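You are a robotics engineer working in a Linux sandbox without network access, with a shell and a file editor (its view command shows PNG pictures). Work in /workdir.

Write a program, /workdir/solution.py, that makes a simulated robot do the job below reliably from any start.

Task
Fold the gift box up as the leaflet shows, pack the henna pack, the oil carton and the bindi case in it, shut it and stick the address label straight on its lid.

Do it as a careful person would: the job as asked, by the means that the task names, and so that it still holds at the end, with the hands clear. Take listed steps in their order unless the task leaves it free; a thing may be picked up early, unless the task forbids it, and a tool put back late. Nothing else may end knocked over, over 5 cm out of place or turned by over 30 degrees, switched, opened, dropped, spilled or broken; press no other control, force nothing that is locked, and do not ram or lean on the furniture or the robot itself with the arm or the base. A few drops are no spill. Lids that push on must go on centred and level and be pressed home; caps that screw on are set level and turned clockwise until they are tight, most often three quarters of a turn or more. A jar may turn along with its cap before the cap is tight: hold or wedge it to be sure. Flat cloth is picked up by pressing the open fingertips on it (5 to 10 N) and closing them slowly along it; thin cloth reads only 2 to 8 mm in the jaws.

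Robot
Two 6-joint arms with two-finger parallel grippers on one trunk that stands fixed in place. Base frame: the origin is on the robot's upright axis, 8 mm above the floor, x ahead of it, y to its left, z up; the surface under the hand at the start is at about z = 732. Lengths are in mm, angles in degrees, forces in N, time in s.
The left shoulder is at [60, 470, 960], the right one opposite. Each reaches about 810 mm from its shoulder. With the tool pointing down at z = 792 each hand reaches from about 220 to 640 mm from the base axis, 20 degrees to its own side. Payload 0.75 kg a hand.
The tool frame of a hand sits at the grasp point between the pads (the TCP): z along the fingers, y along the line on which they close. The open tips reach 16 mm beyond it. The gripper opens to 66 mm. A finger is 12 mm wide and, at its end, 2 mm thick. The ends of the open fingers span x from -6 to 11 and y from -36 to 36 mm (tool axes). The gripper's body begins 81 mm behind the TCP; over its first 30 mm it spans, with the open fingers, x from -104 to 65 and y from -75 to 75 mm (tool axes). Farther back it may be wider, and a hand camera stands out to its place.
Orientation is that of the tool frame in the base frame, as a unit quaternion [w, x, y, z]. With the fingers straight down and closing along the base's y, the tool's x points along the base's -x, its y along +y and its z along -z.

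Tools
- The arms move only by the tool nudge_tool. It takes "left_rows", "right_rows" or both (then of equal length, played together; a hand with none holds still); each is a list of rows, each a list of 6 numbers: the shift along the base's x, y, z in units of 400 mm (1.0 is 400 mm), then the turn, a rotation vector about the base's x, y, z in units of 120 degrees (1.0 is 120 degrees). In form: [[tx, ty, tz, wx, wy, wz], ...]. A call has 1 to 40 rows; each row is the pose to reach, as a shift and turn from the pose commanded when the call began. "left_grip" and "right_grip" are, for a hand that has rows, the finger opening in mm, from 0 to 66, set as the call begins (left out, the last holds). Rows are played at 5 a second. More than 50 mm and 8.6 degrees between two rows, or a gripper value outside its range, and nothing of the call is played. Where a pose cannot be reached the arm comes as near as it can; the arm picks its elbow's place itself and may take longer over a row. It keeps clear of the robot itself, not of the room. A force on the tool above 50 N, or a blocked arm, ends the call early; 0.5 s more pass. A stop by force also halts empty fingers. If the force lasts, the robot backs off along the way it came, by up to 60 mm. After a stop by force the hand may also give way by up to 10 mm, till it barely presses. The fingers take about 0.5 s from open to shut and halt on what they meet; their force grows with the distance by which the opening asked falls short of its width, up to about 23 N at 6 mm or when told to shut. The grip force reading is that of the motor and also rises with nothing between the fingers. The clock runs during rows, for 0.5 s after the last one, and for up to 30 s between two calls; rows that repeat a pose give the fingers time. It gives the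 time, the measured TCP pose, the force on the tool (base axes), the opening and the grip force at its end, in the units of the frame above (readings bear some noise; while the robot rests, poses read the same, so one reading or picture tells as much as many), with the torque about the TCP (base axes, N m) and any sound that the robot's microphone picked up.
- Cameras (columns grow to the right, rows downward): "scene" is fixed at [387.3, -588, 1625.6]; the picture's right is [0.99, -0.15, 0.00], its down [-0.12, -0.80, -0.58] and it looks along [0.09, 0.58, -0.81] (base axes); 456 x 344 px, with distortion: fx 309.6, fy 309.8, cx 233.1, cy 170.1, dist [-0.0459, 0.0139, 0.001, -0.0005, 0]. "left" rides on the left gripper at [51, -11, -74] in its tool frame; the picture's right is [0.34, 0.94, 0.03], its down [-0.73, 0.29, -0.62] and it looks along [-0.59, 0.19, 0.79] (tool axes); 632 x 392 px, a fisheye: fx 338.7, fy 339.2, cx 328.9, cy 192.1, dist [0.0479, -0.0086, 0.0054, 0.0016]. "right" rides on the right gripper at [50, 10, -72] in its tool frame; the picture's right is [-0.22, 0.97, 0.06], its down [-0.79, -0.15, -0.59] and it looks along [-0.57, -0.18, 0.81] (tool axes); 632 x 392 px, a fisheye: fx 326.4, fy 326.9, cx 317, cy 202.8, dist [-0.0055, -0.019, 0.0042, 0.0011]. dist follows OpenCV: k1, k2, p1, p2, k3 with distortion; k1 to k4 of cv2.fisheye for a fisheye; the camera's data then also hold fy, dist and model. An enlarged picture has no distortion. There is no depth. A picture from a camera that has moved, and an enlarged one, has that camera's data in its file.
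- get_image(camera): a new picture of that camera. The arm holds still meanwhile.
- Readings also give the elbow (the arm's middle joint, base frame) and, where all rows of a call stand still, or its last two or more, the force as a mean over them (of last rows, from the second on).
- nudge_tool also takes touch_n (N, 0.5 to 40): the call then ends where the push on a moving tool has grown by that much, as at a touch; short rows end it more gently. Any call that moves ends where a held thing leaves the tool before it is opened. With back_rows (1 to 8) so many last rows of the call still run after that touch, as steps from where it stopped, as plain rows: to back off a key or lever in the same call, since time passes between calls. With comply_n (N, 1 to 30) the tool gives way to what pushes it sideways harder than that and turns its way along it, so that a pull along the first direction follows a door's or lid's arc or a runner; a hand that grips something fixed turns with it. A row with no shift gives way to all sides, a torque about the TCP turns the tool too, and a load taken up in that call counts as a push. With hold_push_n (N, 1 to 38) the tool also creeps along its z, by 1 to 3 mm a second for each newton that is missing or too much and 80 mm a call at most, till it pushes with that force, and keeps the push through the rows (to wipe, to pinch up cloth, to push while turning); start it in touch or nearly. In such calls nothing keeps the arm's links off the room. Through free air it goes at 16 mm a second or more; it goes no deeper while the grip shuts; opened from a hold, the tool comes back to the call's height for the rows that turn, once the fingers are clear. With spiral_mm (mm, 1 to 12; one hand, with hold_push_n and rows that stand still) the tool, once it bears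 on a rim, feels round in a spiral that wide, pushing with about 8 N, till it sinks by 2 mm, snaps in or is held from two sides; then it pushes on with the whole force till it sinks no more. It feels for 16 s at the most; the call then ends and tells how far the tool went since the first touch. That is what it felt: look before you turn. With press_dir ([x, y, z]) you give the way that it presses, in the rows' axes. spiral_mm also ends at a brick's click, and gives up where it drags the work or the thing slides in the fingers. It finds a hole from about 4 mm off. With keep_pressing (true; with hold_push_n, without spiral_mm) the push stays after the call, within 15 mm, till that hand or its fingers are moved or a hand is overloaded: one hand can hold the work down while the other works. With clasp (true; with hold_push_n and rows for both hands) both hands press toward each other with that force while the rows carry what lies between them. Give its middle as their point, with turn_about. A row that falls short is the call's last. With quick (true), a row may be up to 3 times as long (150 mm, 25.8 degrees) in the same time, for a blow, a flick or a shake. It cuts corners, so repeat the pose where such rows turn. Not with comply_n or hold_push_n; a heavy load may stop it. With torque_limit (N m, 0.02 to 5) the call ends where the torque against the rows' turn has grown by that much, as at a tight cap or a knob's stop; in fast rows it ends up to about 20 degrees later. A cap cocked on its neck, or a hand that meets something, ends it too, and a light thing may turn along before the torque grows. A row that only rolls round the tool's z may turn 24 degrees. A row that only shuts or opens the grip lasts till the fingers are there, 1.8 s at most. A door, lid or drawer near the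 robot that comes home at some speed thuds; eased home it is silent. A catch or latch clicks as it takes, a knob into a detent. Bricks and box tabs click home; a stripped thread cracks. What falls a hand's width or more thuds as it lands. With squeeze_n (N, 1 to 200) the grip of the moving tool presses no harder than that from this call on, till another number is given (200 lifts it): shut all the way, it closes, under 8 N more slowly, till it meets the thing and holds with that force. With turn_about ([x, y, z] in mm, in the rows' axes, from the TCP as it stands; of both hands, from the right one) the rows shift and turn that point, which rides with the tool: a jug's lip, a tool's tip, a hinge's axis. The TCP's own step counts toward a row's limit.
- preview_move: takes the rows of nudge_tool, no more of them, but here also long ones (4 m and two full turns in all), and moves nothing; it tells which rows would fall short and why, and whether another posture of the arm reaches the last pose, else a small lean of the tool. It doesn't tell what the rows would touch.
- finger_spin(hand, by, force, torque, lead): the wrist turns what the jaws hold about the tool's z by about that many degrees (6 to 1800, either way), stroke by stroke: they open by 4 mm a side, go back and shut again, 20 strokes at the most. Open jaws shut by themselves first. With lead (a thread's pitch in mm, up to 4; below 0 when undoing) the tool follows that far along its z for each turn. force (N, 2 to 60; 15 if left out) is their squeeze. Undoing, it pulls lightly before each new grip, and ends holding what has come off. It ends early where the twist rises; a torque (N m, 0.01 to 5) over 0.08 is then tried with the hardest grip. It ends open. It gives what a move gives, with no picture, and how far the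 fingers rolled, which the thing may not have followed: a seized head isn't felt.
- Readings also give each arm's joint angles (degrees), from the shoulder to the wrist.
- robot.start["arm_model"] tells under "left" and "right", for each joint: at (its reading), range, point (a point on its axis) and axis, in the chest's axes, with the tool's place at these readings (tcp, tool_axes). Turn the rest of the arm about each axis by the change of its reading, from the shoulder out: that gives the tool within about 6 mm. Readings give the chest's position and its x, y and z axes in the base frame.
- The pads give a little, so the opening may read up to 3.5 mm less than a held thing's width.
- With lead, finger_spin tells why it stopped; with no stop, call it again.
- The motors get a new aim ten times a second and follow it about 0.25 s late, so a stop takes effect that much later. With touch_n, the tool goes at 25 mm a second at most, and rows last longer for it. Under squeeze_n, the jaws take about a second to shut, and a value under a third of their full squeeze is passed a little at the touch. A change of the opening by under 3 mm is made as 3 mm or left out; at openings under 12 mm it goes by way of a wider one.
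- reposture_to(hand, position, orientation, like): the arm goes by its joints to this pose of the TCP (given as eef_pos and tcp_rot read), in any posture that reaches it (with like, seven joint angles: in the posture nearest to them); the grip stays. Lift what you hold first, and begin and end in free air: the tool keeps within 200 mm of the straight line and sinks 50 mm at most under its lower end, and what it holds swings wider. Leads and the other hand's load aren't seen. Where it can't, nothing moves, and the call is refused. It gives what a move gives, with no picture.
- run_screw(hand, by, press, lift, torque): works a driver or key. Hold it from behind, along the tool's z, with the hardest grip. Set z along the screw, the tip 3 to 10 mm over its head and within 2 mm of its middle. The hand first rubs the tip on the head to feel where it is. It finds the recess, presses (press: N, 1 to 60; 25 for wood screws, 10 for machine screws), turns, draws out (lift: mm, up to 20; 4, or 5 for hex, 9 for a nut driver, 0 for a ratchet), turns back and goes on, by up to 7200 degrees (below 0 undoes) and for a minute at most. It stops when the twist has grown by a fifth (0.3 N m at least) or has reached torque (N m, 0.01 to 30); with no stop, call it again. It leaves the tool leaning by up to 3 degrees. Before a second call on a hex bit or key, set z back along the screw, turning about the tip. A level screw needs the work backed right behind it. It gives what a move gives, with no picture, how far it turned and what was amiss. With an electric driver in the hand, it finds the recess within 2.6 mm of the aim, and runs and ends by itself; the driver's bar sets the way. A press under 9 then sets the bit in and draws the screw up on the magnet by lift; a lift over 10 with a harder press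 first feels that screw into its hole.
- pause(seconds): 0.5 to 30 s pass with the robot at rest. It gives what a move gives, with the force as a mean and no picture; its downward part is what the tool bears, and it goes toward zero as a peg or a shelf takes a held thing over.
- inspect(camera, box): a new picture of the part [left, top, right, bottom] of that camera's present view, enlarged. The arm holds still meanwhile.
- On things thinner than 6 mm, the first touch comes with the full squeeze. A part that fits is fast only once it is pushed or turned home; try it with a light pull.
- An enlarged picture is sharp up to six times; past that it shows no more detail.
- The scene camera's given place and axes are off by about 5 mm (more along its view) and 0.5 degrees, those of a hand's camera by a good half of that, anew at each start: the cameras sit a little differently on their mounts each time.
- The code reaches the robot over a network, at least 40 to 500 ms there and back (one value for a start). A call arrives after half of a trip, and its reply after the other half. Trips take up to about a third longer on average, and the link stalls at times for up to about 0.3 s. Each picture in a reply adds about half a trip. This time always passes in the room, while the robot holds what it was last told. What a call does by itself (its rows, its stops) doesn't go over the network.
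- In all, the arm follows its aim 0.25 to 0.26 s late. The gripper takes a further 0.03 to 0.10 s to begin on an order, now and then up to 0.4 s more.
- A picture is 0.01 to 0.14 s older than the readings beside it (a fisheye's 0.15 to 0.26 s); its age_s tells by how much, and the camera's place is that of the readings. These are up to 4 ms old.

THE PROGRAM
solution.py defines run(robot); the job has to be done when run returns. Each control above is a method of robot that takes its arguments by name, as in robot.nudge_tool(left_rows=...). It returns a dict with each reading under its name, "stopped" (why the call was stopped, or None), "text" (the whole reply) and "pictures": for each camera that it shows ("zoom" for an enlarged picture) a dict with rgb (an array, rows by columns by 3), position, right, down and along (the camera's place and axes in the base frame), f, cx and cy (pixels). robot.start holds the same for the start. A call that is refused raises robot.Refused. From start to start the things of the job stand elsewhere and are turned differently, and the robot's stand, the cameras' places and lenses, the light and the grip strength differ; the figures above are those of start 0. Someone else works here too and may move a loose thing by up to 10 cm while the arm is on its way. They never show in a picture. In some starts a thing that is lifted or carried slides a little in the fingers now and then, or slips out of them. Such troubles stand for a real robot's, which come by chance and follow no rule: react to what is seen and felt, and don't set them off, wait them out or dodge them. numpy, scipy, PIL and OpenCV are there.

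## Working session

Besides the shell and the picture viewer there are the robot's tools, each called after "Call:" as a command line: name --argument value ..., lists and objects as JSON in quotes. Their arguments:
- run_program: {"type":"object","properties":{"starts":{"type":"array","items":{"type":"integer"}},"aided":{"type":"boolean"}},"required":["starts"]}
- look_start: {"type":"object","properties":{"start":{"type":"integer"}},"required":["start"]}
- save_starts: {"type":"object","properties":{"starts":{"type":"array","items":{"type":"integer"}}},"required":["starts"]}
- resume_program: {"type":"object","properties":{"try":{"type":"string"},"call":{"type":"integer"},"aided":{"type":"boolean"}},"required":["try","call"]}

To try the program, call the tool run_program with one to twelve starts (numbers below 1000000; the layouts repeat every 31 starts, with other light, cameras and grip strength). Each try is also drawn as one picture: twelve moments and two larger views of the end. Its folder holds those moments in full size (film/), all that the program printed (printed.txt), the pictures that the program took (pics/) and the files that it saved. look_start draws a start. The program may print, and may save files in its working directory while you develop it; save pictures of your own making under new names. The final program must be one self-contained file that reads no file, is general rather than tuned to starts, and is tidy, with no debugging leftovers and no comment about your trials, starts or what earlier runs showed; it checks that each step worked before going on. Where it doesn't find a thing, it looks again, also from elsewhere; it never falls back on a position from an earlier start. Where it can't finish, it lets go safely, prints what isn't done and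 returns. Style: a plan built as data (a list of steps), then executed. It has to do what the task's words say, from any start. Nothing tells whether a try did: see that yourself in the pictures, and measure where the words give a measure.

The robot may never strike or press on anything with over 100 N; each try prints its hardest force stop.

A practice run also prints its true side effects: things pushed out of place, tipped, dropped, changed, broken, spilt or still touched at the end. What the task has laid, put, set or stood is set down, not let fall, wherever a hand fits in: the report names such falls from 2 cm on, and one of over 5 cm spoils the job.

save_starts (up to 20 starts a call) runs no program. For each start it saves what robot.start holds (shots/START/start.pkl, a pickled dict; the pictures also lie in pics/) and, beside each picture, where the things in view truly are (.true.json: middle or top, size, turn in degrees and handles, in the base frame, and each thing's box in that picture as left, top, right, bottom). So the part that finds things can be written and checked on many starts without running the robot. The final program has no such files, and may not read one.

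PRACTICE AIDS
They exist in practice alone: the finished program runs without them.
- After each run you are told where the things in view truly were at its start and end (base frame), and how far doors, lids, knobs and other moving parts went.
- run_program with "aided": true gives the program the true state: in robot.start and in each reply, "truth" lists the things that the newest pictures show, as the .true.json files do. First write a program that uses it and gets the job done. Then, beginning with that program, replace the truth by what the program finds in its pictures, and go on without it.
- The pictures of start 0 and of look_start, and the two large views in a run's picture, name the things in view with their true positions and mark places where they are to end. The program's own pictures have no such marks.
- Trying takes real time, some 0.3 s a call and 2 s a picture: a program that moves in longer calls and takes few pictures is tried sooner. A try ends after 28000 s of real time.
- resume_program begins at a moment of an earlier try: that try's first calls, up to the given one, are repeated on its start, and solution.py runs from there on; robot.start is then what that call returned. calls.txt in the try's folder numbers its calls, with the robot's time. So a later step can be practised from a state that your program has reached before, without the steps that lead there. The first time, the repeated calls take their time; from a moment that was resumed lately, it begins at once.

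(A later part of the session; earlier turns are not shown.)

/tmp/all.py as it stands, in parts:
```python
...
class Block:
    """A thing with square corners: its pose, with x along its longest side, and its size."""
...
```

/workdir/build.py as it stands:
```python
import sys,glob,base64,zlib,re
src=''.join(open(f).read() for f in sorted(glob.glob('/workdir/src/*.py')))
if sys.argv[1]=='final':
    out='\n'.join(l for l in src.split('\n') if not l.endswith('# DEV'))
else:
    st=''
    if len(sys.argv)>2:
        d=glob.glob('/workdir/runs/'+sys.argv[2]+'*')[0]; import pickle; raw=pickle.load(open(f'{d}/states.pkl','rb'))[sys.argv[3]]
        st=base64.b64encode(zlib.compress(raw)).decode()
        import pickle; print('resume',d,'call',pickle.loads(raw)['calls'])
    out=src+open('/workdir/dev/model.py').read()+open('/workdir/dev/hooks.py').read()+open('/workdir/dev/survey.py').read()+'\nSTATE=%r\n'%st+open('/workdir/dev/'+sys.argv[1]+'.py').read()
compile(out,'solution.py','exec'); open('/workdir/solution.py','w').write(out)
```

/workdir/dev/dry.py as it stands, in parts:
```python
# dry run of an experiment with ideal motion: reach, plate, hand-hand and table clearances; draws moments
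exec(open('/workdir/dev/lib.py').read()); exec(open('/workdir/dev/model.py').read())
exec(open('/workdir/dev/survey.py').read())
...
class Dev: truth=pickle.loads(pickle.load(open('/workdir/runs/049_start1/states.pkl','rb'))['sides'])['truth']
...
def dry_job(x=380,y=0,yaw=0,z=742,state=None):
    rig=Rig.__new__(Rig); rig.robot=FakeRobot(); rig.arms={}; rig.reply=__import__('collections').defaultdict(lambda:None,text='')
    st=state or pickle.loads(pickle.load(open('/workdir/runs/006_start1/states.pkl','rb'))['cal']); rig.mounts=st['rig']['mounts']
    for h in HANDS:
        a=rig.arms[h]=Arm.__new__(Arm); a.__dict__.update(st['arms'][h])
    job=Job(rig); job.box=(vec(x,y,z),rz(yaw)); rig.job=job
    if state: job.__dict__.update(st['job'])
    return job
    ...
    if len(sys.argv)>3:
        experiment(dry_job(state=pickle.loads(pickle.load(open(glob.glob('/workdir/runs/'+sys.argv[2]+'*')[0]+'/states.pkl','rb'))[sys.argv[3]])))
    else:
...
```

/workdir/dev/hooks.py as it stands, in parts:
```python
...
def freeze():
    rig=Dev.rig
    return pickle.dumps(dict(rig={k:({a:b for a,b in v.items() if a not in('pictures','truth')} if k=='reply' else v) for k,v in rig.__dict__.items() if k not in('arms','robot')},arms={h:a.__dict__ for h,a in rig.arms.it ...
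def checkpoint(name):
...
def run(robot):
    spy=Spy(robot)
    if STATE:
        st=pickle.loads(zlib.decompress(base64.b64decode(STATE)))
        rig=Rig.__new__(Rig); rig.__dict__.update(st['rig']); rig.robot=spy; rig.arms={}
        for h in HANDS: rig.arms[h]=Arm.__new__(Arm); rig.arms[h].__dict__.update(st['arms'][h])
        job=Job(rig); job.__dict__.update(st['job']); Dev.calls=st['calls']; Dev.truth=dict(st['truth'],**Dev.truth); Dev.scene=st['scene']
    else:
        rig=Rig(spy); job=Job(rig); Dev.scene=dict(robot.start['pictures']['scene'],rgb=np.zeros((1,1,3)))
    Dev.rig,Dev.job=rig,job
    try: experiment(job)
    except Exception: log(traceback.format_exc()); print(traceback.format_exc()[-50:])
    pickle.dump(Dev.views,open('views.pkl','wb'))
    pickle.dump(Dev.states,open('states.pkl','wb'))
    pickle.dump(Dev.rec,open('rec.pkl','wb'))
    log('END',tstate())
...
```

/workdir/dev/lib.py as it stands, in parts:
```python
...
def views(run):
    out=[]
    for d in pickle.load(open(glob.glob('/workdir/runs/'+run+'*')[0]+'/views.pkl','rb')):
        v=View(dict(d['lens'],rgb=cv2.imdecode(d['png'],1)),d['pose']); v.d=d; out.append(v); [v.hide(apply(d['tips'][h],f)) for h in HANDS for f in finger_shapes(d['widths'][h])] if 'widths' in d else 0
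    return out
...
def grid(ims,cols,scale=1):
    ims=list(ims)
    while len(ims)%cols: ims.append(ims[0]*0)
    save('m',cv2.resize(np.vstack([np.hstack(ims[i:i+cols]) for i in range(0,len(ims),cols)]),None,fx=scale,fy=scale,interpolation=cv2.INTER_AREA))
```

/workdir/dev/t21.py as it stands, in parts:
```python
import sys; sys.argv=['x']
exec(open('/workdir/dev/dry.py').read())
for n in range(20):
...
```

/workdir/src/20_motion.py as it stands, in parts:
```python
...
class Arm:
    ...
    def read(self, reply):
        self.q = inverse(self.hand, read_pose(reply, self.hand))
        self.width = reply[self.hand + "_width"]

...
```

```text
start 6: the program ran to its end; ended at 123 s after 77 calls; force stops 0; side effects: none; picture: runs/055_start6/film.png
truly, at the start (base frame, mm): gift box middle [293.0, -26.0, 736.0], turned -83.0 degrees; henna pack middle [431.0, 285.0, 751.0], turned 56.0 degrees; gift box inside top [297.0, -26.0, 737.0], turned -83.0 degrees; oil carton middle [380.0, 329.0, 753.0], turned 7.0 degrees; bindi case middle [370.0, 414.0, 752.0], turned 83.0 degrees; address label middle [292.0, -371.0, 810.0], turned -116.0 degrees; gift box back wall middle [371.0, -17.0, 736.0], turned to -0.0 degrees (shut 90.0, open 0.0); gift box right back ear middle [383.0, -123.0, 736.0], turned to 0.0 degrees (shut 90.0, open 0.0); gift box right outer wall middle [307.0, -140.0, 736.0], turned to -0.0 degrees (shut 90.0, open 0.0); gift box lid middle [446.0, -7.0, 736.0], turned to -0.0 degrees (shut 90.0, open 0.0); gift box right wall top middle [311.0, -170.0, 736.0], turned to -0.0 degrees (shut 90.0, open 0.0); gift box front wall middle [216.0, -36.0, 736.0], turned to 0.0 degrees (shut 90.0, open 0.0); gift box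 right lid wing middle [459.0, -102.0, 736.0], turned to 0.0 degrees (shut 90.0, open 0.0); gift box left back ear middle [356.0, 90.0, 736.0], turned to 0.0 degrees (shut 90.0, open 0.0); gift box right front ear middle [230.0, -142.0, 736.0], turned to -0.0 degrees (shut 90.0, open 0.0); gift box left outer wall middle [279.0, 88.0, 736.0], turned to -0.0 degrees (shut 90.0, open 0.0)
truly, at the end (base frame, mm): gift box middle [293.0, -26.0, 736.0], turned -83.0 degrees; henna pack middle [431.0, 285.0, 751.0], turned 56.0 degrees; gift box inside top [297.0, -26.0, 737.0], turned -83.0 degrees; oil carton middle [380.0, 329.0, 753.0], turned 7.0 degrees; bindi case middle [370.0, 414.0, 752.0], turned 83.0 degrees; address label middle [292.0, -371.0, 810.0], turned -116.0 degrees; gift box right outer wall middle [307.0, -140.0, 736.0], turned to -0.0 degrees (shut 90.0, open 0.0); gift box left outer wall middle [279.0, 88.0, 736.0], turned to -0.0 degrees (shut 90.0, open 0.0); gift box left wall top middle [275.0, 118.0, 736.0], turned to -0.0 degrees (shut 90.0, open 0.0); gift box right wall top middle [311.0, -170.0, 736.0], turned to -0.0 degrees (shut 90.0, open 0.0); gift box left inner wall middle [272.0, 146.0, 736.0], turned to -0.0 degrees (shut 90.0, open 0.0); gift box right inner wall middle [315.0, -199.0, 736.0], turned to -0.0 degrees (shut 90.0, open 0.0); gift box right back ear middle [383.0, -123.0, 736.0], turned to 0.0 degrees (shut 90.0, open 0.0); gift box left back ear middle [356.0, 90.0, 736.0], turned to 0.0 degrees (shut 90.0, open 0.0); gift box right front ear middle [230.0, -142.0, 736.0], turned to -0.0 degrees (shut 90.0, open 0.0); gift box left front ear middle [204.0, 71.0, 736.0], turned to -0.0 degrees (shut 90.0, open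 0.0)
truly, parts that move: gift box back wall turns from 90 (shut) to 0 (open) degrees: -0 at the start, -0 to -0 on the way, -0 at the end; gift box right back ear turns from 90 (shut) to 0 (open) degrees: 0 at the start, 0 to 0 on the way, 0 at the end; gift box right outer wall turns from 90 (shut) to 0 (open) degrees: -0 at the start, -0 to -0 on the way, -0 at the end; gift box lid turns from 90 (shut) to 0 (open) degrees: -0 at the start, -0 to -0 on the way, -0 at the end; gift box right wall top turns from 90 (shut) to 0 (open) degrees: -0 at the start, -0 to -0 on the way, -0 at the end; gift box front wall turns from 90 (shut) to 0 (open) degrees: 0 at the start, 0 to 0 on the way, 0 at the end; gift box right lid wing turns from 90 (shut) to 0 (open) degrees: 0 at the start, 0 to 0 on the way, 0 at the end; gift box left back ear turns from 90 (shut) to 0 (open) degrees: 0 at the start, 0 to 0 on the way, 0 at the end
th>.Block'>: import of module '<run_path>' failed

start 9: the program ran to its end; ended at 132 s after 77 calls; force stops 0; side effects: none; picture: runs/055_start9/film.png
truly, at the start (base frame, mm): gift box middle [356.0, 79.0, 750.0], turned -119.0 degrees; henna pack middle [260.0, 308.0, 765.0], turned -14.0 degrees; gift box inside top [360.0, 77.0, 752.0], turned -119.0 degrees; oil carton middle [314.0, 393.0, 767.0], turned -103.0 degrees; bindi case middle [326.0, 472.0, 764.0], turned -25.0 degrees; address label middle [417.0, -300.0, 824.0], turned -65.0 degrees; gift box right outer wall middle [301.0, -22.0, 750.0], turned to -0.0 degrees (shut 90.0, open 0.0); gift box right wall top middle [287.0, -48.0, 750.0], turned to -0.0 degrees (shut 90.0, open 0.0); gift box right front ear middle [238.0, 22.0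, 750.0], turned to -0.0 degrees (shut 90.0, open 0.0); gift box right inner wall middle [273.0, -74.0, 750.0], turned to 0.0 degrees (shut 90.0, open 0.0); gift box right back ear middle [372.0, -52.0, 750.0], turned to 0.0 degrees (shut 90.0, open 0.0); gift box front wall middle [288.0, 116.0, 750.0], turned to 0.0 degrees (shut 90.0, open 0.0); gift box back wall middle [425.0, 42.0, 750.0], turned to -0.0 degrees (shut 90.0, open 0.0); gift board middle [287.0, 398.0, 752.0], turned 172.0 degrees; gift box right lid wing middle [446.0, -80.0, 750.0], turned to 0.0 degrees (shut 90.0, open 0.0); gift box lid middle [492.0, 5.0, 750.0], turned to -0.0 degrees (shut 90.0, open 0.0)
truly, at the end (base frame, mm): gift box middle [356.0, 79.0, 750.0], turned -119.0 degrees; henna pack middle [260.0, 308.0, 765.0], turned -14.0 degrees; gift box inside top [360.0, 77.0, 752.0], turned -119.0 degrees; oil carton middle [314.0, 393.0, 767.0], turned -103.0 degrees; bindi case middle [326.0, 472.0, 764.0], turned -25.0 degrees; address label middle [417.0, -300.0, 824.0], turned -65.0 degrees; gift box right outer wall middle [301.0, -22.0, 750.0], turned to -0.0 degrees (shut 90.0, open 0.0); gift box left outer wall middle [411.0, 180.0, 750.0], turned to -0.0 degrees (shut 90.0, open 0.0); gift box right wall top middle [287.0, -48.0, 750.0], turned to -0.0 degrees (shut 90.0, open 0.0); gift box left wall top middle [426.0, 206.0, 750.0], turned to -0.0 degrees (shut 90.0, open 0.0); gift box right inner wall middle [273.0, -74.0, 750.0], turned to 0.0 degrees (shut 90.0, open 0.0); gift box left inner wall middle [440.0, 232.0, 750.0], turned to -0.0 degrees (shut 90.0, open 0.0); gift box left back ear middle [475.0, 136.0, 750.0], turned to 0.0 degrees (shut 90.0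, open 0.0); gift box right back ear middle [372.0, -52.0, 750.0], turned to 0.0 degrees (shut 90.0, open 0.0); gift box right front ear middle [238.0, 22.0, 750.0], turned to -0.0 degrees (shut 90.0, open 0.0); gift box left front ear middle [340.0, 210.0, 750.0], turned to -0.0 degrees (shut 90.0, open 0.0)
truly, parts that move: gift box right outer wall turns from 90 (shut) to 0 (open) degrees: -0 at the start, -0 to -0 on the way, -0 at the end; gift box right wall top turns from 90 (shut) to 0 (open) degrees: -0 at the start, -0 to -0 on the way, -0 at the end; gift box right front ear turns from 90 (shut) to 0 (open) degrees: -0 at the start, -0 to -0 on the way, -0 at the end; gift box right inner wall turns from 90 (shut) to 0 (open) degrees: 0 at the start, 0 to 0 on the way, 0 at the end; gift box right back ear turns from 90 (shut) to 0 (open) degrees: 0 at the start, 0 to 0 on the way, 0 at the end; gift box front wall turns from 90 (shut) to 0 (open) degrees: 0 at the start, 0 to 0 on the way, 0 at the end; gift box back wall turns from 90 (shut) to 0 (open) degrees: -0 at the start, -0 to -0 on the way, -0 at the end; gift box right lid wing turns from 90 (shut) to 0 (open) degrees: 0 at the start, 0 to 0 on the way, 0 at the end
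th>.Block'>: import of module '<run_path>' failed

start 11: the program ran to its end; ended at 124 s after 77 calls; force stops 0; side effects: none; picture: runs/055_start11/film.png
truly, at the start (base frame, mm): gift box middle [373.0, 26.0, 741.0], turned -101.0 degrees; henna pack middle [505.0, 242.0, 756.0], turned -20.0 degrees; gift box inside top [377.0, 25.0, 743.0], turned -101.0 degrees; oil carton middle [501.0, 334.0, 759.0], turned 65.0 degrees; bindi case middle [537.0, 418.0, 755.0], turned -166.0 degrees; address label middle [471.0, -363.0, 815.0], turned -122.0 degrees; gift box right front ear middle [277.0, -65.0, 741.0], turned to -0.0 degrees (shut 90.0, open 0.0); gift box right outer wall middle [351.0, -87.0, 741.0], turned to -0.0 degrees (shut 90.0, open 0.0); gift box right wall top middle [345.0, -116.0, 741.0], turned to -0.0 degrees (shut 90.0, open 0.0); gift box left inner wall middle [406.0, 196.0, 741.0], turned to -0.0 degrees (shut 90.0, open 0.0); gift box front wall middle [297.0, 41.0, 741.0], turned to 0.0 degrees (shut 90.0, open 0.0); gift box right inner wall middle [339.0, -145.0, 741.0], turned to 0.0 degrees (shut 90.0, open 0.0); gift board middle [514.0, 336.0, 744.0], turned 170.0 degrees; gift box left wall top middle [401.0, 168.0, 741.0], turned to -0.0 degrees (shut 90.0, open 0.0); gift box right back ear middle [427.0, -94.0, 741.0], turned to 0.0 degrees (shut 90.0, open 0.0); gift box left front ear middle [318.0, 146.0, 741.0], turned to -0.0 degrees (shut 90.0, open 0.0)
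truly, at the end (base frame, mm): gift box middle [373.0, 26.0, 741.0], turned -101.0 degrees; henna pack middle [505.0, 242.0, 756.0], turned -20.0 degrees; gift box inside top [377.0, 25.0, 743.0], turned -101.0 degrees; oil carton middle [501.0, 334.0, 759.0], turned 65.0 degrees; bindi case middle [537.0, 418.0, 755.0], turned -166.0 degrees; address label middle [471.0, -363.0, 815.0], turned -122.0 degrees; gift box right outer wall middle [351.0, -87.0, 741.0], turned to -0.0 degrees (shut 90.0, open 0.0); gift box left outer wall middle [395.0, 139.0, 741.0], turned to -0.0 degrees (shut 90.0, open 0.0); gift box right wall top middle [345.0, -116.0, 741.0], turned to -0.0 degrees (shut 90.0, open 0.0); gift box left wall top middle [401.0, 168.0, 741.0], turned to -0.0 degrees (shut 90.0, open 0.0); gift box right inner wall middle [339.0, -145.0, 741.0], turned to 0.0 degrees (shut 90.0, open 0.0); gift box left inner wall middle [406.0, 196.0, 741.0], turned to -0.0 degrees (shut 90.0, open 0.0); gift box right back ear middle [427.0, -94.0, 741.0], turned to 0.0 degrees (shut 90.0, open 0.0); gift box left back ear middle [469.0, 116.0, 741.0], turned to 0.0 degrees (shut 90.0, open 0.0); gift box left front ear middle [318.0, 146.0, 741.0], turned to -0.0 degrees (shut 90.0, open 0.0); gift box right front ear middle [277.0, -65.0, 741.0], turned to -0.0 degrees (shut 90.0, open 0.0)
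truly, parts that move: gift box right front ear turns from 90 (shut) to 0 (open) degrees: -0 at the start, -0 to -0 on the way, -0 at the end; gift box right outer wall turns from 90 (shut) to 0 (open) degrees: -0 at the start, -0 to -0 on the way, -0 at the end; gift box right wall top turns from 90 (shut) to 0 (open) degrees: -0 at the start, -0 to -0 on the way, -0 at the end; gift box left inner wall turns from 90 (shut) to 0 (open) degrees: -0 at the start, -0 to -0 on the way, -0 at the end; gift box front wall turns from 90 (shut) to 0 (open) degrees: 0 at the start, 0 to 0 on the way, 0 at the end; gift box right inner wall turns from 90 (shut) to 0 (open) degrees: 0 at the start, 0 to 0 on the way, 0 at the end; gift box left wall top turns from 90 (shut) to 0 (open) degrees: -0 at the start, -0 to -0 on the way, -0 at the end; gift box right back ear turns from 90 (shut) to 0 (open) degrees: 0 at the start, 0 to 0 on the way, 0 at the end
th>.Block'>: import of module '<run_path>' failed

start 13: the program ran to its end; ended at 138 s after 77 calls; force stops 0; side effects: none; picture: runs/055_start13/film.png
truly, at the start (base frame, mm): gift box middle [376.0, -114.0, 750.0], turned -100.0 degrees; henna pack middle [558.0, 292.0, 764.0], turned 127.0 degrees; gift box inside top [379.0, -115.0, 751.0], turned -100.0 degrees; oil carton middle [492.0, 243.0, 767.0], turned -151.0 degrees; bindi case middle [403.0, 224.0, 763.0], turned -34.0 degrees; address label middle [387.0, -433.0, 823.0], turned -126.0 degrees; gift box right outer wall middle [355.0, -227.0, 750.0], turned to -0.0 degrees (shut 90.0, open 0.0); gift box left inner wall middle [406.0, 57.0, 750.0], turned to -0.0 degrees (shut 90.0, open 0.0); gift box right wall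 top middle [350.0, -257.0, 750.0], turned to -0.0 degrees (shut 90.0, open 0.0); gift box right back ear middle [432.0, -233.0, 750.0], turned to 0.0 degrees (shut 90.0, open 0.0); gift box left front ear middle [319.0, 5.0, 750.0], turned to -0.0 degrees (shut 90.0, open 0.0); gift box left wall top middle [401.0, 28.0, 750.0], turned to -0.0 degrees (shut 90.0, open 0.0); gift box right front ear middle [281.0, -206.0, 750.0], turned to -0.0 degrees (shut 90.0, open 0.0); gift box right inner wall middle [345.0, -285.0, 750.0], turned to -0.0 degrees (shut 90.0, open 0.0); gift box left outer wall middle [396.0, -1.0, 750.0], turned to -0.0 degrees (shut 90.0, open 0.0); gift box back wall middle [452.0, -128.0, 750.0], turned to -0.0 degrees (shut 90.0, open 0.0)
truly, at the end (base frame, mm): gift box middle [376.0, -114.0, 750.0], turned -100.0 degrees; henna pack middle [558.0, 292.0, 764.0], turned 127.0 degrees; gift box inside top [379.0, -115.0, 751.0], turned -100.0 degrees; oil carton middle [492.0, 243.0, 767.0], turned -151.0 degrees; bindi case middle [403.0, 224.0, 763.0], turned -34.0 degrees; address label middle [387.0, -433.0, 823.0], turned -126.0 degrees; gift box right outer wall middle [355.0, -227.0, 750.0], turned to -0.0 degrees (shut 90.0, open 0.0); gift box left outer wall middle [396.0, -1.0, 750.0], turned to -0.0 degrees (shut 90.0, open 0.0); gift box right wall top middle [350.0, -257.0, 750.0], turned to -0.0 degrees (shut 90.0, open 0.0); gift box left wall top middle [401.0, 28.0, 750.0], turned to -0.0 degrees (shut 90.0, open 0.0); gift box right inner wall middle [345.0, -285.0, 750.0], turned to -0.0 degrees (shut 90.0, open 0.0); gift box left inner wall middle [406.0, 57.0, 750.0], turned to -0.0 degrees (shut 90.0, open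 0.0); gift box left back ear middle [470.0, -22.0, 750.0], turned to 0.0 degrees (shut 90.0, open 0.0); gift box right back ear middle [432.0, -233.0, 750.0], turned to 0.0 degrees (shut 90.0, open 0.0); gift box right front ear middle [281.0, -206.0, 750.0], turned to -0.0 degrees (shut 90.0, open 0.0); gift box left front ear middle [319.0, 5.0, 750.0], turned to -0.0 degrees (shut 90.0, open 0.0)
truly, parts that move: gift box right outer wall turns from 90 (shut) to 0 (open) degrees: -0 at the start, -0 to -0 on the way, -0 at the end; gift box left inner wall turns from 90 (shut) to 0 (open) degrees: -0 at the start, -0 to -0 on the way, -0 at the end; gift box right wall top turns from 90 (shut) to 0 (open) degrees: -0 at the start, -0 to -0 on the way, -0 at the end; gift box right back ear turns from 90 (shut) to 0 (open) degrees: 0 at the start, 0 to 0 on the way, 0 at the end; gift box left front ear turns from 90 (shut) to 0 (open) degrees: -0 at the start, -0 to -0 on the way, -0 at the end; gift box left wall top turns from 90 (shut) to 0 (open) degrees: -0 at the start, -0 to -0 on the way, -0 at the end; gift box right front ear turns from 90 (shut) to 0 (open) degrees: -0 at the start, -0 to -0 on the way, -0 at the end; gift box right inner wall turns from 90 (shut) to 0 (open) degrees: -0 at the start, -0 to -0 on the way, -0 at the end
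th>.Block'>: import of module '<run_path>' failed

start 14: the program ran to its end; ended at 121 s after 77 calls; force stops 0; side effects: none; picture: runs/055_start14/film.png
truly, at the start (base frame, mm): gift box middle [341.0, -29.0, 750.0], turned -71.0 degrees; henna pack middle [282.0, 467.0, 766.0], turned 71.0 degrees; gift box inside top [345.0, -28.0, 752.0], turned -71.0 degrees; oil carton middle [354.0, 431.0, 768.0], turned -33.0 degrees; bindi case middle [417.0, 366.0, 764.0], turned -45.0 degrees; address label middle [436.0, -293.0, 824.0], turned -54.0 degrees; gift box back wall middle [415.0, -4.0, 750.0], turned to -0.0 degrees (shut 90.0, open 0.0); gift box front wall middle [267.0, -54.0, 750.0], turned to 0.0 degrees (shut 90.0, open 0.0); gift box left outer wall middle [304.0, 80.0, 750.0], turned to -0.0 degrees (shut 90.0, open 0.0); gift box right outer wall middle [378.0, -138.0, 750.0], turned to -0.0 degrees (shut 90.0, open 0.0); gift box left back ear middle [379.0, 97.0, 750.0], turned to 0.0 degrees (shut 90.0, open 0.0); gift box right back ear middle [448.0, -106.0, 750.0], turned to 0.0 degrees (shut 90.0, open 0.0); gift box left front ear middle [234.0, 48.0, 750.0], turned to -0.0 degrees (shut 90.0, open 0.0); gift box right front ear middle [303.0, -155.0, 750.0], turned to -0.0 degrees (shut 90.0, open 0.0); gift box lid middle [487.0, 21.0, 750.0], turned to -0.0 degrees (shut 90.0, open 0.0); gift box left wall top middle [294.0, 108.0, 750.0], turned to -0.0 degrees (shut 90.0, open 0.0)
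truly, at the end (base frame, mm): gift box middle [341.0, -29.0, 750.0], turned -71.0 degrees; henna pack middle [282.0, 467.0, 766.0], turned 71.0 degrees; gift box inside top [345.0, -28.0, 752.0], turned -71.0 degrees; oil carton middle [354.0, 431.0, 768.0], turned -33.0 degrees; bindi case middle [417.0, 366.0, 764.0], turned -45.0 degrees; address label middle [436.0, -293.0, 824.0], turned -54.0 degrees; gift box right outer wall middle [378.0, -138.0, 750.0], turned to -0.0 degrees (shut 90.0, open 0.0); gift box left outer wall middle [304.0, 80.0, 750.0], turned to -0.0 degrees (shut 90.0, open 0.0); gift box right wall top middle [388.0, -166.0, 750.0], turned to -0.0 degrees (shut 90.0, open 0.0); gift box left wall top middle [294.0, 108.0, 750.0], turned to -0.0 degrees (shut 90.0, open 0.0); gift box right inner wall middle [397.0, -194.0, 750.0], turned to -0.0 degrees (shut 90.0, open 0.0); gift box left inner wall middle [285.0, 135.0, 750.0], turned to -0.0 degrees (shut 90.0, open 0.0); gift box left back ear middle [379.0, 97.0, 750.0], turned to 0.0 degrees (shut 90.0, open 0.0); gift box right back ear middle [448.0, -106.0, 750.0], turned to 0.0 degrees (shut 90.0, open 0.0); gift box right front ear middle [303.0, -155.0, 750.0], turned to -0.0 degrees (shut 90.0, open 0.0); gift box left front ear middle [234.0, 48.0, 750.0], turned to -0.0 degrees (shut 90.0, open 0.0)
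truly, parts that move: gift box back wall turns from 90 (shut) to 0 (open) degrees: -0 at the start, -0 to -0 on the way, -0 at the end; gift box front wall turns from 90 (shut) to 0 (open) degrees: 0 at the start, 0 to 0 on the way, 0 at the end; gift box left outer wall turns from 90 (shut) to 0 (open) degrees: -0 at the start, -0 to -0 on the way, -0 at the end; gift box right outer wall turns from 90 (shut) to 0 (open) degrees: -0 at the start, -0 to -0 on the way, -0 at the end; gift box left back ear turns from 90 (shut) to 0 (open) degrees: 0 at the start, 0 to 0 on the way, 0 at the end; gift box right back ear turns from 90 (shut) to 0 (open) degrees: 0 at the start, 0 to 0 on the way, 0 at the end; gift box left front ear turns from 90 (shut) to 0 (open) degrees: -0 at the start, -0 to -0 on the way, -0 at the end; gift box right front ear turns from 90 (shut) to 0 (open) degrees: -0 at the start, -0 to -0 on the way, -0 at the end
th>.Block'>: import of module '<run_path>' failed

start 15: the program ran to its end; ended at 129 s after 78 calls; force stops 0; side effects: none; picture: runs/055_start15/film.png
truly, at the start (base frame, mm): gift box middle [342.0, -157.0, 739.0], turned -71.0 degrees; henna pack middle [603.0, 229.0, 754.0], turned -87.0 degrees; gift box inside top [346.0, -155.0, 741.0], turned -71.0 degrees; oil carton middle [532.0, 176.0, 758.0], turned -164.0 degrees; bindi case middle [452.0, 160.0, 754.0], turned -164.0 degrees; address label middle [273.0, -430.0, 813.0], turned -88.0 degrees; gift box left inner wall middle [284.0, 7.0, 739.0], turned to -0.0 degrees (shut 90.0, open 0.0); gift box right outer wall middle [380.0, -265.0, 739.0], turned to -0.0 degrees (shut 90.0, open 0.0); gift box left wall top middle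 [294.0, -20.0, 739.0], turned to -0.0 degrees (shut 90.0, open 0.0); gift box left back ear middle [379.0, -30.0, 739.0], turned to 0.0 degrees (shut 90.0, open 0.0); gift box right wall top middle [390.0, -293.0, 739.0], turned to -0.0 degrees (shut 90.0, open 0.0); gift box right front ear middle [305.0, -283.0, 739.0], turned to -0.0 degrees (shut 90.0, open 0.0); gift box right back ear middle [450.0, -232.0, 739.0], turned to 0.0 degrees (shut 90.0, open 0.0); gift box front wall middle [269.0, -182.0, 739.0], turned to 0.0 degrees (shut 90.0, open 0.0); gift box back wall middle [416.0, -131.0, 739.0], turned to -0.0 degrees (shut 90.0, open 0.0); gift box left outer wall middle [304.0, -48.0, 739.0], turned to -0.0 degrees (shut 90.0, open 0.0)
truly, at the end (base frame, mm): gift box middle [342.0, -157.0, 739.0], turned -71.0 degrees; henna pack middle [603.0, 229.0, 754.0], turned -87.0 degrees; gift box inside top [346.0, -155.0, 741.0], turned -71.0 degrees; oil carton middle [532.0, 176.0, 758.0], turned -164.0 degrees; bindi case middle [452.0, 160.0, 754.0], turned -164.0 degrees; address label middle [273.0, -430.0, 813.0], turned -88.0 degrees; gift box left outer wall middle [304.0, -48.0, 739.0], turned to -0.0 degrees (shut 90.0, open 0.0); gift box right outer wall middle [380.0, -265.0, 739.0], turned to -0.0 degrees (shut 90.0, open 0.0); gift box left wall top middle [294.0, -20.0, 739.0], turned to -0.0 degrees (shut 90.0, open 0.0); gift box right wall top middle [390.0, -293.0, 739.0], turned to -0.0 degrees (shut 90.0, open 0.0); gift box left inner wall middle [284.0, 7.0, 739.0], turned to -0.0 degrees (shut 90.0, open 0.0); gift box right inner wall middle [400.0, -321.0, 739.0], turned to -0.0 degrees (shut 90.0, open 0.0); gift box left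 back ear middle [379.0, -30.0, 739.0], turned to 0.0 degrees (shut 90.0, open 0.0); gift box right back ear middle [450.0, -232.0, 739.0], turned to 0.0 degrees (shut 90.0, open 0.0); gift box left front ear middle [234.0, -81.0, 739.0], turned to -0.0 degrees (shut 90.0, open 0.0); gift box right front ear middle [305.0, -283.0, 739.0], turned to -0.0 degrees (shut 90.0, open 0.0)
truly, parts that move: gift box left inner wall turns from 90 (shut) to 0 (open) degrees: -0 at the start, -0 to -0 on the way, -0 at the end; gift box right outer wall turns from 90 (shut) to 0 (open) degrees: -0 at the start, -0 to -0 on the way, -0 at the end; gift box left wall top turns from 90 (shut) to 0 (open) degrees: -0 at the start, -0 to -0 on the way, -0 at the end; gift box left back ear turns from 90 (shut) to 0 (open) degrees: 0 at the start, 0 to 0 on the way, 0 at the end; gift box right wall top turns from 90 (shut) to 0 (open) degrees: -0 at the start, -0 to -0 on the way, -0 at the end; gift box right front ear turns from 90 (shut) to 0 (open) degrees: -0 at the start, -0 to -0 on the way, -0 at the end; gift box right back ear turns from 90 (shut) to 0 (open) degrees: 0 at the start, 0 to 0 on the way, 0 at the end; gift box front wall turns from 90 (shut) to 0 (open) degrees: 0 at the start, 0 to 0 on the way, 0 at the end
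th>.Block'>: import of module '<run_path>' failed

start 16: the program ran to its end; ended at 119 s after 77 calls; force stops 0; side effects: none; picture: runs/055_start16/film.png
truly, at the start (base frame, mm): gift box middle [318.0, -61.0, 746.0], turned -90.0 degrees; henna pack middle [462.0, 166.0, 761.0], turned 98.0 degrees; gift box inside top [322.0, -61.0, 747.0], turned -90.0 degrees; oil carton middle [521.0, 161.0, 763.0], turned 115.0 degrees; bindi case middle [604.0, 165.0, 761.0], turned 171.0 degrees; address label middle [292.0, -421.0, 819.0], turned -111.0 degrees; gift box right outer wall middle [318.0, -176.0, 746.0], turned to -0.0 degrees (shut 90.0, open 0.0); gift box right wall top middle [318.0, -206.0, 746.0], turned to -0.0 degrees (shut 90.0, open 0.0); gift box right front ear middle [242.0, -168.0, 746.0], turned to -0.0 degrees (shut 90.0, open 0.0); gift box right back ear middle [395.0, -168.0, 746.0], turned to 0.0 degrees (shut 90.0, open 0.0); gift box right inner wall middle [318.0, -235.0, 746.0], turned to -0.0 degrees (shut 90.0, open 0.0); gift box left wall top middle [318.0, 84.0, 746.0], turned to -0.0 degrees (shut 90.0, open 0.0); gift box left inner wall middle [318.0, 113.0, 746.0], turned to -0.0 degrees (shut 90.0, open 0.0); gift box left outer wall middle [318.0, 54.0, 746.0], turned to -0.0 degrees (shut 90.0, open 0.0); gift box left front ear middle [241.0, 46.0, 746.0], turned to -0.0 degrees (shut 90.0, open 0.0); gift box front wall middle [240.0, -61.0, 746.0], turned to 0.0 degrees (shut 90.0, open 0.0)
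truly, at the end (base frame, mm): gift box middle [318.0, -61.0, 746.0], turned -90.0 degrees; henna pack middle [462.0, 166.0, 761.0], turned 98.0 degrees; gift box inside top [322.0, -61.0, 747.0], turned -90.0 degrees; oil carton middle [521.0, 161.0, 763.0], turned 115.0 degrees; bindi case middle [604.0, 165.0, 761.0], turned 171.0 degrees; address label middle [292.0, -421.0, 819.0], turned -111.0 degrees; gift box right outer wall middle [318.0, -176.0, 746.0], turned to -0.0 degrees (shut 90.0, open 0.0); gift box left outer wall middle [318.0, 54.0, 746.0], turned to -0.0 degrees (shut 90.0, open 0.0); gift box left wall top middle [318.0, 84.0, 746.0], turned to -0.0 degrees (shut 90.0, open 0.0); gift box right wall top middle [318.0, -206.0, 746.0], turned to -0.0 degrees (shut 90.0, open 0.0); gift box left inner wall middle [318.0, 113.0, 746.0], turned to -0.0 degrees (shut 90.0, open 0.0); gift box right inner wall middle [318.0, -235.0, 746.0], turned to -0.0 degrees (shut 90.0, open 0.0); gift box right back ear middle [395.0, -168.0, 746.0], turned to 0.0 degrees (shut 90.0, open 0.0); gift box left back ear middle [395.0, 46.0, 746.0], turned to 0.0 degrees (shut 90.0, open 0.0); gift box right front ear middle [242.0, -168.0, 746.0], turned to -0.0 degrees (shut 90.0, open 0.0); gift box left front ear middle [241.0, 46.0, 746.0], turned to -0.0 degrees (shut 90.0, open 0.0)
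truly, parts that move: gift box right outer wall turns from 90 (shut) to 0 (open) degrees: -0 at the start, -0 to -0 on the way, -0 at the end; gift box right wall top turns from 90 (shut) to 0 (open) degrees: -0 at the start, -0 to -0 on the way, -0 at the end; gift box right front ear turns from 90 (shut) to 0 (open) degrees: -0 at the start, -0 to -0 on the way, -0 at the end; gift box right back ear turns from 90 (shut) to 0 (open) degrees: 0 at the start, 0 to 0 on the way, 0 at the end; gift box right inner wall turns from 90 (shut) to 0 (open) degrees: -0 at the start, -0 to -0 on the way, -0 at the end; gift box left wall top turns from 90 (shut) to 0 (open) degrees: -0 at the start, -0 to -0 on the way, -0 at the end; gift box left inner wall turns from 90 (shut) to 0 (open) degrees: -0 at the start, -0 to -0 on the way, -0 at the end; gift box left outer wall turns from 90 (shut) to 0 (open) degrees: -0 at the start, -0 to -0 on the way, -0 at the end
th>.Block'>: import of module '<run_path>' failed

start 17: the program ran to its end; ended at 126 s after 77 calls; force stops 0; side effects: none; picture: runs/055_start17/film.png
truly, at the start (base frame, mm): gift box middle [400.0, 96.0, 744.0], turned -63.0 degrees; henna pack middle [365.0, 411.0, 760.0], turned -60.0 degrees; gift box inside top [404.0, 98.0, 746.0], turned -63.0 degrees; oil carton middle [421.0, 443.0, 763.0], turned 103.0 degrees; bindi case middle [473.0, 464.0, 759.0], turned -41.0 degrees; address label middle [522.0, -246.0, 818.0], turned -62.0 degrees; gift box front wall middle [331.0, 61.0, 744.0], turned to 0.0 degrees (shut 90.0, open 0.0); gift box right front ear middle [381.0, -34.0, 744.0], turned to -0.0 degrees (shut 90.0, open 0.0); gift box right outer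 wall middle [453.0, -6.0, 744.0], turned to -0.0 degrees (shut 90.0, open 0.0); gift box left front ear middle [283.0, 156.0, 744.0], turned to -0.0 degrees (shut 90.0, open 0.0); gift box right wall top middle [466.0, -33.0, 744.0], turned to -0.0 degrees (shut 90.0, open 0.0); gift box right inner wall middle [480.0, -58.0, 744.0], turned to -0.0 degrees (shut 90.0, open 0.0); gift box left outer wall middle [347.0, 198.0, 744.0], turned to -0.0 degrees (shut 90.0, open 0.0); gift box back wall middle [470.0, 132.0, 744.0], turned to -0.0 degrees (shut 90.0, open 0.0); gift box right back ear middle [517.0, 36.0, 744.0], turned to 0.0 degrees (shut 90.0, open 0.0); gift box left wall top middle [334.0, 225.0, 744.0], turned to -0.0 degrees (shut 90.0, open 0.0)
truly, at the end (base frame, mm): gift box middle [400.0, 96.0, 744.0], turned -63.0 degrees; henna pack middle [365.0, 411.0, 760.0], turned -60.0 degrees; gift box inside top [404.0, 98.0, 746.0], turned -63.0 degrees; oil carton middle [421.0, 443.0, 763.0], turned 103.0 degrees; bindi case middle [473.0, 464.0, 759.0], turned -41.0 degrees; address label middle [522.0, -246.0, 818.0], turned -62.0 degrees; gift box left back ear middle [419.0, 227.0, 744.0], turned to 0.0 degrees (shut 90.0, open 0.0); gift box right inner wall middle [480.0, -58.0, 744.0], turned to -0.0 degrees (shut 90.0, open 0.0); gift box right wall top middle [466.0, -33.0, 744.0], turned to -0.0 degrees (shut 90.0, open 0.0); gift box right outer wall middle [453.0, -6.0, 744.0], turned to -0.0 degrees (shut 90.0, open 0.0); gift box right front ear middle [381.0, -34.0, 744.0], turned to -0.0 degrees (shut 90.0, open 0.0); gift box left outer wall middle [347.0, 198.0, 744.0], turned to -0.0 degrees (shut 90.0, open 0.0); gift box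 left lid wing middle [494.0, 253.0, 744.0], turned to 0.0 degrees (shut 90.0, open 0.0); gift box left wall top middle [334.0, 225.0, 744.0], turned to -0.0 degrees (shut 90.0, open 0.0); gift box left inner wall middle [321.0, 251.0, 744.0], turned to -0.0 degrees (shut 90.0, open 0.0); gift box back wall middle [470.0, 132.0, 744.0], turned to -0.0 degrees (shut 90.0, open 0.0)
truly, parts that move: gift box front wall turns from 90 (shut) to 0 (open) degrees: 0 at the start, 0 to 0 on the way, 0 at the end; gift box right front ear turns from 90 (shut) to 0 (open) degrees: -0 at the start, -0 to -0 on the way, -0 at the end; gift box right outer wall turns from 90 (shut) to 0 (open) degrees: -0 at the start, -0 to -0 on the way, -0 at the end; gift box left front ear turns from 90 (shut) to 0 (open) degrees: -0 at the start, -0 to -0 on the way, -0 at the end; gift box right wall top turns from 90 (shut) to 0 (open) degrees: -0 at the start, -0 to -0 on the way, -0 at the end; gift box right inner wall turns from 90 (shut) to 0 (open) degrees: -0 at the start, -0 to -0 on the way, -0 at the end; gift box left outer wall turns from 90 (shut) to 0 (open) degrees: -0 at the start, -0 to -0 on the way, -0 at the end; gift box back wall turns from 90 (shut) to 0 (open) degrees: -0 at the start, -0 to -0 on the way, -0 at the end
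th>.Block'>: import of module '<run_path>' failed

start 19: the program ran to its end; ended at 153 s after 78 calls; force stops 0; side effects: none; picture: runs/055_start19/film.png
truly, at the start (base frame, mm): gift box middle [324.0, -14.0, 744.0], turned -90.0 degrees; henna pack middle [424.0, 311.0, 759.0], turned -28.0 degrees; gift box inside top [328.0, -14.0, 746.0], turned -90.0 degrees; oil carton middle [490.0, 350.0, 761.0], turned 65.0 degrees; bindi case middle [550.0, 411.0, 758.0], turned -161.0 degrees; address label middle [443.0, -379.0, 818.0], turned -67.0 degrees; gift box back wall middle [402.0, -13.0, 744.0], turned to -0.0 degrees (shut 90.0, open 0.0); gift box right outer wall middle [325.0, -129.0, 744.0], turned to -0.0 degrees (shut 90.0, open 0.0); gift box right back ear middle [402.0, -121.0, 744.0], turned to 0.0 degrees (shut 90.0, open 0.0); gift box front wall middle [246.0, -14.0, 744.0], turned to 0.0 degrees (shut 90.0, open 0.0); gift box right wall top middle [325.0, -159.0, 744.0], turned to -0.0 degrees (shut 90.0, open 0.0); gift box right front ear middle [248.0, -122.0, 744.0], turned to -0.0 degrees (shut 90.0, open 0.0); gift box left inner wall middle [323.0, 160.0, 744.0], turned to -0.0 degrees (shut 90.0, open 0.0); gift box right inner wall middle [325.0, -188.0, 744.0], turned to 0.0 degrees (shut 90.0, open 0.0); gift board middle [500.0, 348.0, 747.0], turned 128.0 degrees; gift box lid middle [479.0, -13.0, 744.0], turned to -0.0 degrees (shut 90.0, open 0.0)
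truly, at the end (base frame, mm): gift box middle [324.0, -14.0, 744.0], turned -90.0 degrees; henna pack middle [424.0, 311.0, 759.0], turned -28.0 degrees; gift box inside top [328.0, -14.0, 746.0], turned -90.0 degrees; oil carton middle [490.0, 350.0, 761.0], turned 65.0 degrees; bindi case middle [550.0, 411.0, 758.0], turned -161.0 degrees; address label middle [443.0, -379.0, 818.0], turned -67.0 degrees; gift box left outer wall middle [323.0, 101.0, 744.0], turned to -0.0 degrees (shut 90.0, open 0.0); gift box right outer wall middle [325.0, -129.0, 744.0], turned to -0.0 degrees (shut 90.0, open 0.0); gift box left wall top middle [323.0, 131.0, 744.0], turned to -0.0 degrees (shut 90.0, open 0.0); gift box right wall top middle [325.0, -159.0, 744.0], turned to -0.0 degrees (shut 90.0, open 0.0); gift box left inner wall middle [323.0, 160.0, 744.0], turned to -0.0 degrees (shut 90.0, open 0.0); gift box right inner wall middle [325.0, -188.0, 744.0], turned to 0.0 degrees (shut 90.0, open 0.0); gift box right back ear middle [402.0, -121.0, 744.0], turned to 0.0 degrees (shut 90.0, open 0.0); gift box left back ear middle [400.0, 94.0, 744.0], turned to 0.0 degrees (shut 90.0, open 0.0); gift box left front ear middle [247.0, 93.0, 744.0], turned to -0.0 degrees (shut 90.0, open 0.0); gift box right front ear middle [248.0, -122.0, 744.0], turned to -0.0 degrees (shut 90.0, open 0.0)
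truly, parts that move: gift box back wall turns from 90 (shut) to 0 (open) degrees: -0 at the start, -0 to -0 on the way, -0 at the end; gift box right outer wall turns from 90 (shut) to 0 (open) degrees: -0 at the start, -0 to -0 on the way, -0 at the end; gift box right back ear turns from 90 (shut) to 0 (open) degrees: 0 at the start, 0 to 0 on the way, 0 at the end; gift box front wall turns from 90 (shut) to 0 (open) degrees: 0 at the start, 0 to 0 on the way, 0 at the end; gift box right wall top turns from 90 (shut) to 0 (open) degrees: -0 at the start, -0 to -0 on the way, -0 at the end; gift box right front ear turns from 90 (shut) to 0 (open) degrees: -0 at the start, -0 to -0 on the way, -0 at the end; gift box left inner wall turns from 90 (shut) to 0 (open) degrees: -0 at the start, -0 to -0 on the way, -0 at the end; gift box right inner wall turns from 90 (shut) to 0 (open) degrees: 0 at the start, 0 to 0 on the way, 0 at the end
th>.Block'>: import of module '<run_path>' failed
```

```bash
cd /workdir; for d in $(ls -d runs/* | tail -12); do echo $d; grep -v '^#\|^left\|^right\|^END\|^  File\|^    \|^== checkpoint cal' $d/log.txt | cut -c1-170 | sed 's/box\[.*//'; done
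```

```text
runs/055_start0
calibration [10, 10] [0.6  0.41 0.55 0.76 0.65 0.64 0.65 0.97 0.66 1.   0.49 0.85 0.4  0.51 1.32 0.59 0.54 0.57 0.43 0.32] [369.97  43.28 735.34] 17.150157969403466
cal [369.97  43.28 735.34] 17.2 err [ 3.3  -1.83  2.84] -0.4
board truth True
place [375.    40.   735.34] 0.0
Traceback (most recent call last):
_pickle.PicklingError: Can't pickle <class '<run_path>.Block'>: import of module '<run_path>' failed

runs/055_start11
calibration [10, 10] [0.35 0.15 0.52 0.24 0.28 0.24 0.28 0.15 0.26 0.33 0.49 0.17 0.34 0.44 0.28 0.2  0.23 0.44 0.31 0.25] [375.59  26.94 741.84] -10.746375211397043
cal [375.59  26.94 741.84] -10.7 err [2.79 1.14 2.34] 0.3
board truth True
place [375.   -40.   741.84] 0.0
Traceback (most recent call last):
_pickle.PicklingError: Can't pickle <class '<run_path>.Block'>: import of module '<run_path>' failed

runs/055_start13
calibration [10, 10] [0.43 0.47 0.67 0.41 0.46 0.28 0.4  0.66 0.41 0.36 0.64 0.16 0.48 0.35 0.27 0.27 0.34 0.53 0.35 0.53] [ 375.54 -113.74  750.95] -10.368213986835839
cal [ 375.54 -113.74  750.95] -10.4 err [0.09 0.4  2.45] -0.3
board truth True
place [ 381.   -100.    750.95] -8.0
Traceback (most recent call last):
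_pickle.PicklingError: Can't pickle <class '<run_path>.Block'>: import of module '<run_path>' failed

runs/055_start14
calibration [10, 8] [0.44 0.25 0.59 0.33 0.33 0.68 0.34 0.41 0.58 0.31 0.38 0.5  0.27 0.42 0.38 0.48 0.49 0.6 ] [338.98 -30.85 749.72] 18.719970229763668
cal [338.98 -30.85 749.72] 18.7 err [-2.01 -1.54  1.22] -0.1
board truth True
place [375.    55.   749.72] 0.0
Traceback (most recent call last):
_pickle.PicklingError: Can't pickle <class '<run_path>.Block'>: import of module '<run_path>' failed

runs/055_start15
calibration [10, 10] [0.53 0.4  1.12 0.26 0.44 0.28 0.35 0.62 0.47 0.49 0.72 0.41 0.64 0.3  0.21 0.7  0.32 0.55 0.45 0.16] [ 343.06 -155.39  738.64] 19.262727238292236
cal [ 343.06 -155.39  738.64] 19.3 err [0.81 1.33 1.14] -0.0
board truth True
place [375.   -80.   738.64] 0.0
Traceback (most recent call last):
_pickle.PicklingError: Can't pickle <class '<run_path>.Block'>: import of module '<run_path>' failed

runs/055_start16
calibration [10, 10] [0.78 0.46 0.74 0.42 0.53 0.29 0.43 0.7  0.8  0.68 0.38 0.23 0.58 0.37 0.37 0.61 0.43 0.53 0.44 0.33] [318.77 -60.05 745.76] 0.31440464754029623
cal [318.77 -60.05 745.76] 0.3 err [0.77 0.97 1.26] 0.3
board truth True
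place [ 369.   -100.    745.76] 4.0
Traceback (most recent call last):
_pickle.PicklingError: Can't pickle <class '<run_path>.Block'>: import of module '<run_path>' failed

runs/055_start17
calibration [10, 10] [0.33 0.54 0.55 0.25 0.62 0.51 0.29 0.43 0.45 0.32 0.35 0.21 0.39 0.32 0.37 0.48 0.4  0.43 0.17 0.7 ] [398.14 101.56 744.96] 27.92795137664007
cal [398.14 101.56 744.96] 27.9 err [-1.93  5.45  2.46] 0.8
board truth True
place [405.   100.   744.96] 4.0
Traceback (most recent call last):
_pickle.PicklingError: Can't pickle <class '<run_path>.Block'>: import of module '<run_path>' failed

runs/055_start19
calibration [10, 9] [0.76 0.46 0.6  0.22 1.12 0.16 0.18 0.41 0.2  0.38 0.73 0.39 0.27 0.36 0.22 0.64 0.32 0.51 1.21] [330.04 -11.71 743.1 ] 0.6728360759463882
cal [330.04 -11.71 743.1 ] 0.7 err [6.04 2.29 0.6 ] 0.3
board truth True
place [375.  -40.  743.1] 0.0
Traceback (most recent call last):
_pickle.PicklingError: Can't pickle <class '<run_path>.Block'>: import of module '<run_path>' failed

runs/055_start2
calibration [10, 10] [0.46 0.39 0.51 0.52 0.42 0.36 0.42 0.37 0.28 0.53 0.54 0.21 0.33 0.34 0.27 0.42 0.26 0.14 0.3  0.71] [307.8  -44.93 733.54] -2.1750413067460124
cal [307.8  -44.93 733.54] -2.2 err [-4.52 -0.64  1.04] -0.0
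board truth True
place [375.   -50.   733.54] 0.0
Traceback (most recent call last):
_pickle.PicklingError: Can't pickle <class '<run_path>.Block'>: import of module '<run_path>' failed

runs/055_start4
calibration [10, 10] [0.52 0.35 0.69 0.26 0.46 0.33 0.33 0.57 0.67 0.2  0.44 0.34 0.72 0.45 0.96 0.86 0.31 0.26 0.44 0.43] [ 322.96 -157.32  732.85] 6.238513327525562
cal [ 322.96 -157.32  732.85] 6.2 err [ 4.43 -5.05  1.35] -0.5
board truth True
place [369.   -85.   732.85] -8.0
Traceback (most recent call last):
_pickle.PicklingError: Can't pickle <class '<run_path>.Block'>: import of module '<run_path>' failed

runs/055_start6
calibration [9, 10] [0.61 0.22 0.32 0.35 0.29 0.33 0.8  0.28 0.46 0.49 0.43 0.35 0.32 0.25 0.48 0.45 0.37 0.27 0.45] [300.06 -22.86 735.47] 7.815133057298593
cal [300.06 -22.86 735.47] 7.8 err [6.85 3.39 0.97] 0.7
board truth True
place [375.   -40.   735.47] 0.0
Traceback (most recent call last):
_pickle.PicklingError: Can't pickle <class '<run_path>.Block'>: import of module '<run_path>' failed

runs/055_start9
calibration [10, 10] [0.48 0.28 1.21 0.62 0.37 0.35 0.67 0.61 0.3  0.51 0.95 0.37 0.58 0.26 0.26 0.39 0.31 0.39 0.41 0.53] [358.94  74.71 750.6 ] -28.687274137364295
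cal [358.94  74.71 750.6 ] -28.7 err [ 2.7  -4.28  2.1 ] -0.1
board truth True
place [375.   40.  750.6] 0.0
Traceback (most recent call last):
_pickle.PicklingError: Can't pickle <class '<run_path>.Block'>: import of module '<run_path>' failed
```

```bash
cd /workdir
python3 - <<'E'
s=open('/workdir/dev/hooks.py').read()
s=s.replace("job={k:v for k,v in Dev.job.__dict__.items() if k not in('rig','arms')}","job={k:({n:(b.name,b.pose,b.size) for n,b in v.items()} if k=='things' else v) for k,v in Dev.job.__dict__.items() if k not in('rig','arms','views')}")
s=s.replace("job.__dict__.update(st['job']);","job.__dict__.update(st['job']); job.things={n:Block(*b) for n,b in job.things.items()};")
open('/workdir/dev/hooks.py','w').write(s)
s=open('/workdir/dev/dry.py').read()
s=s.replace("if state: job.__dict__.update(st['job'])","if state: job.__dict__.update(st['job']); job.things={n:Block(*b) for n,b in job.things.items()}")
open('/workdir/dev/dry.py','w').write(s)
s=open('/workdir/dev/lib.py').read()
s=s.replace("glob.glob('/workdir/runs/'+run+'*')[0]","sorted(glob.glob('/workdir/runs/'+run+'*'))[0]")
open('/workdir/dev/lib.py','w').write(s)
s=open('/workdir/build.py').read()
s=s.replace("glob.glob('/workdir/runs/'+sys.argv[2]+'*')[0]","sorted(glob.glob('/workdir/runs/'+sys.argv[2]+'*'))[0]")
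open('/workdir/build.py','w').write(s)
E
cat > dev/t22.py <<'E'
exec(open('/workdir/dev/lib.py').read())
ims=[]
for n in (0,4,9,14,19):
    V=views('055_start%d'%n)[-11:]
    ims+=[V[i].rgb[::-1,::-1] for i in (0,1,2,3,4,6,8,9)]
grid(ims,8,.39)
E
python3 dev/t22.py
```

```text
(no output)
```

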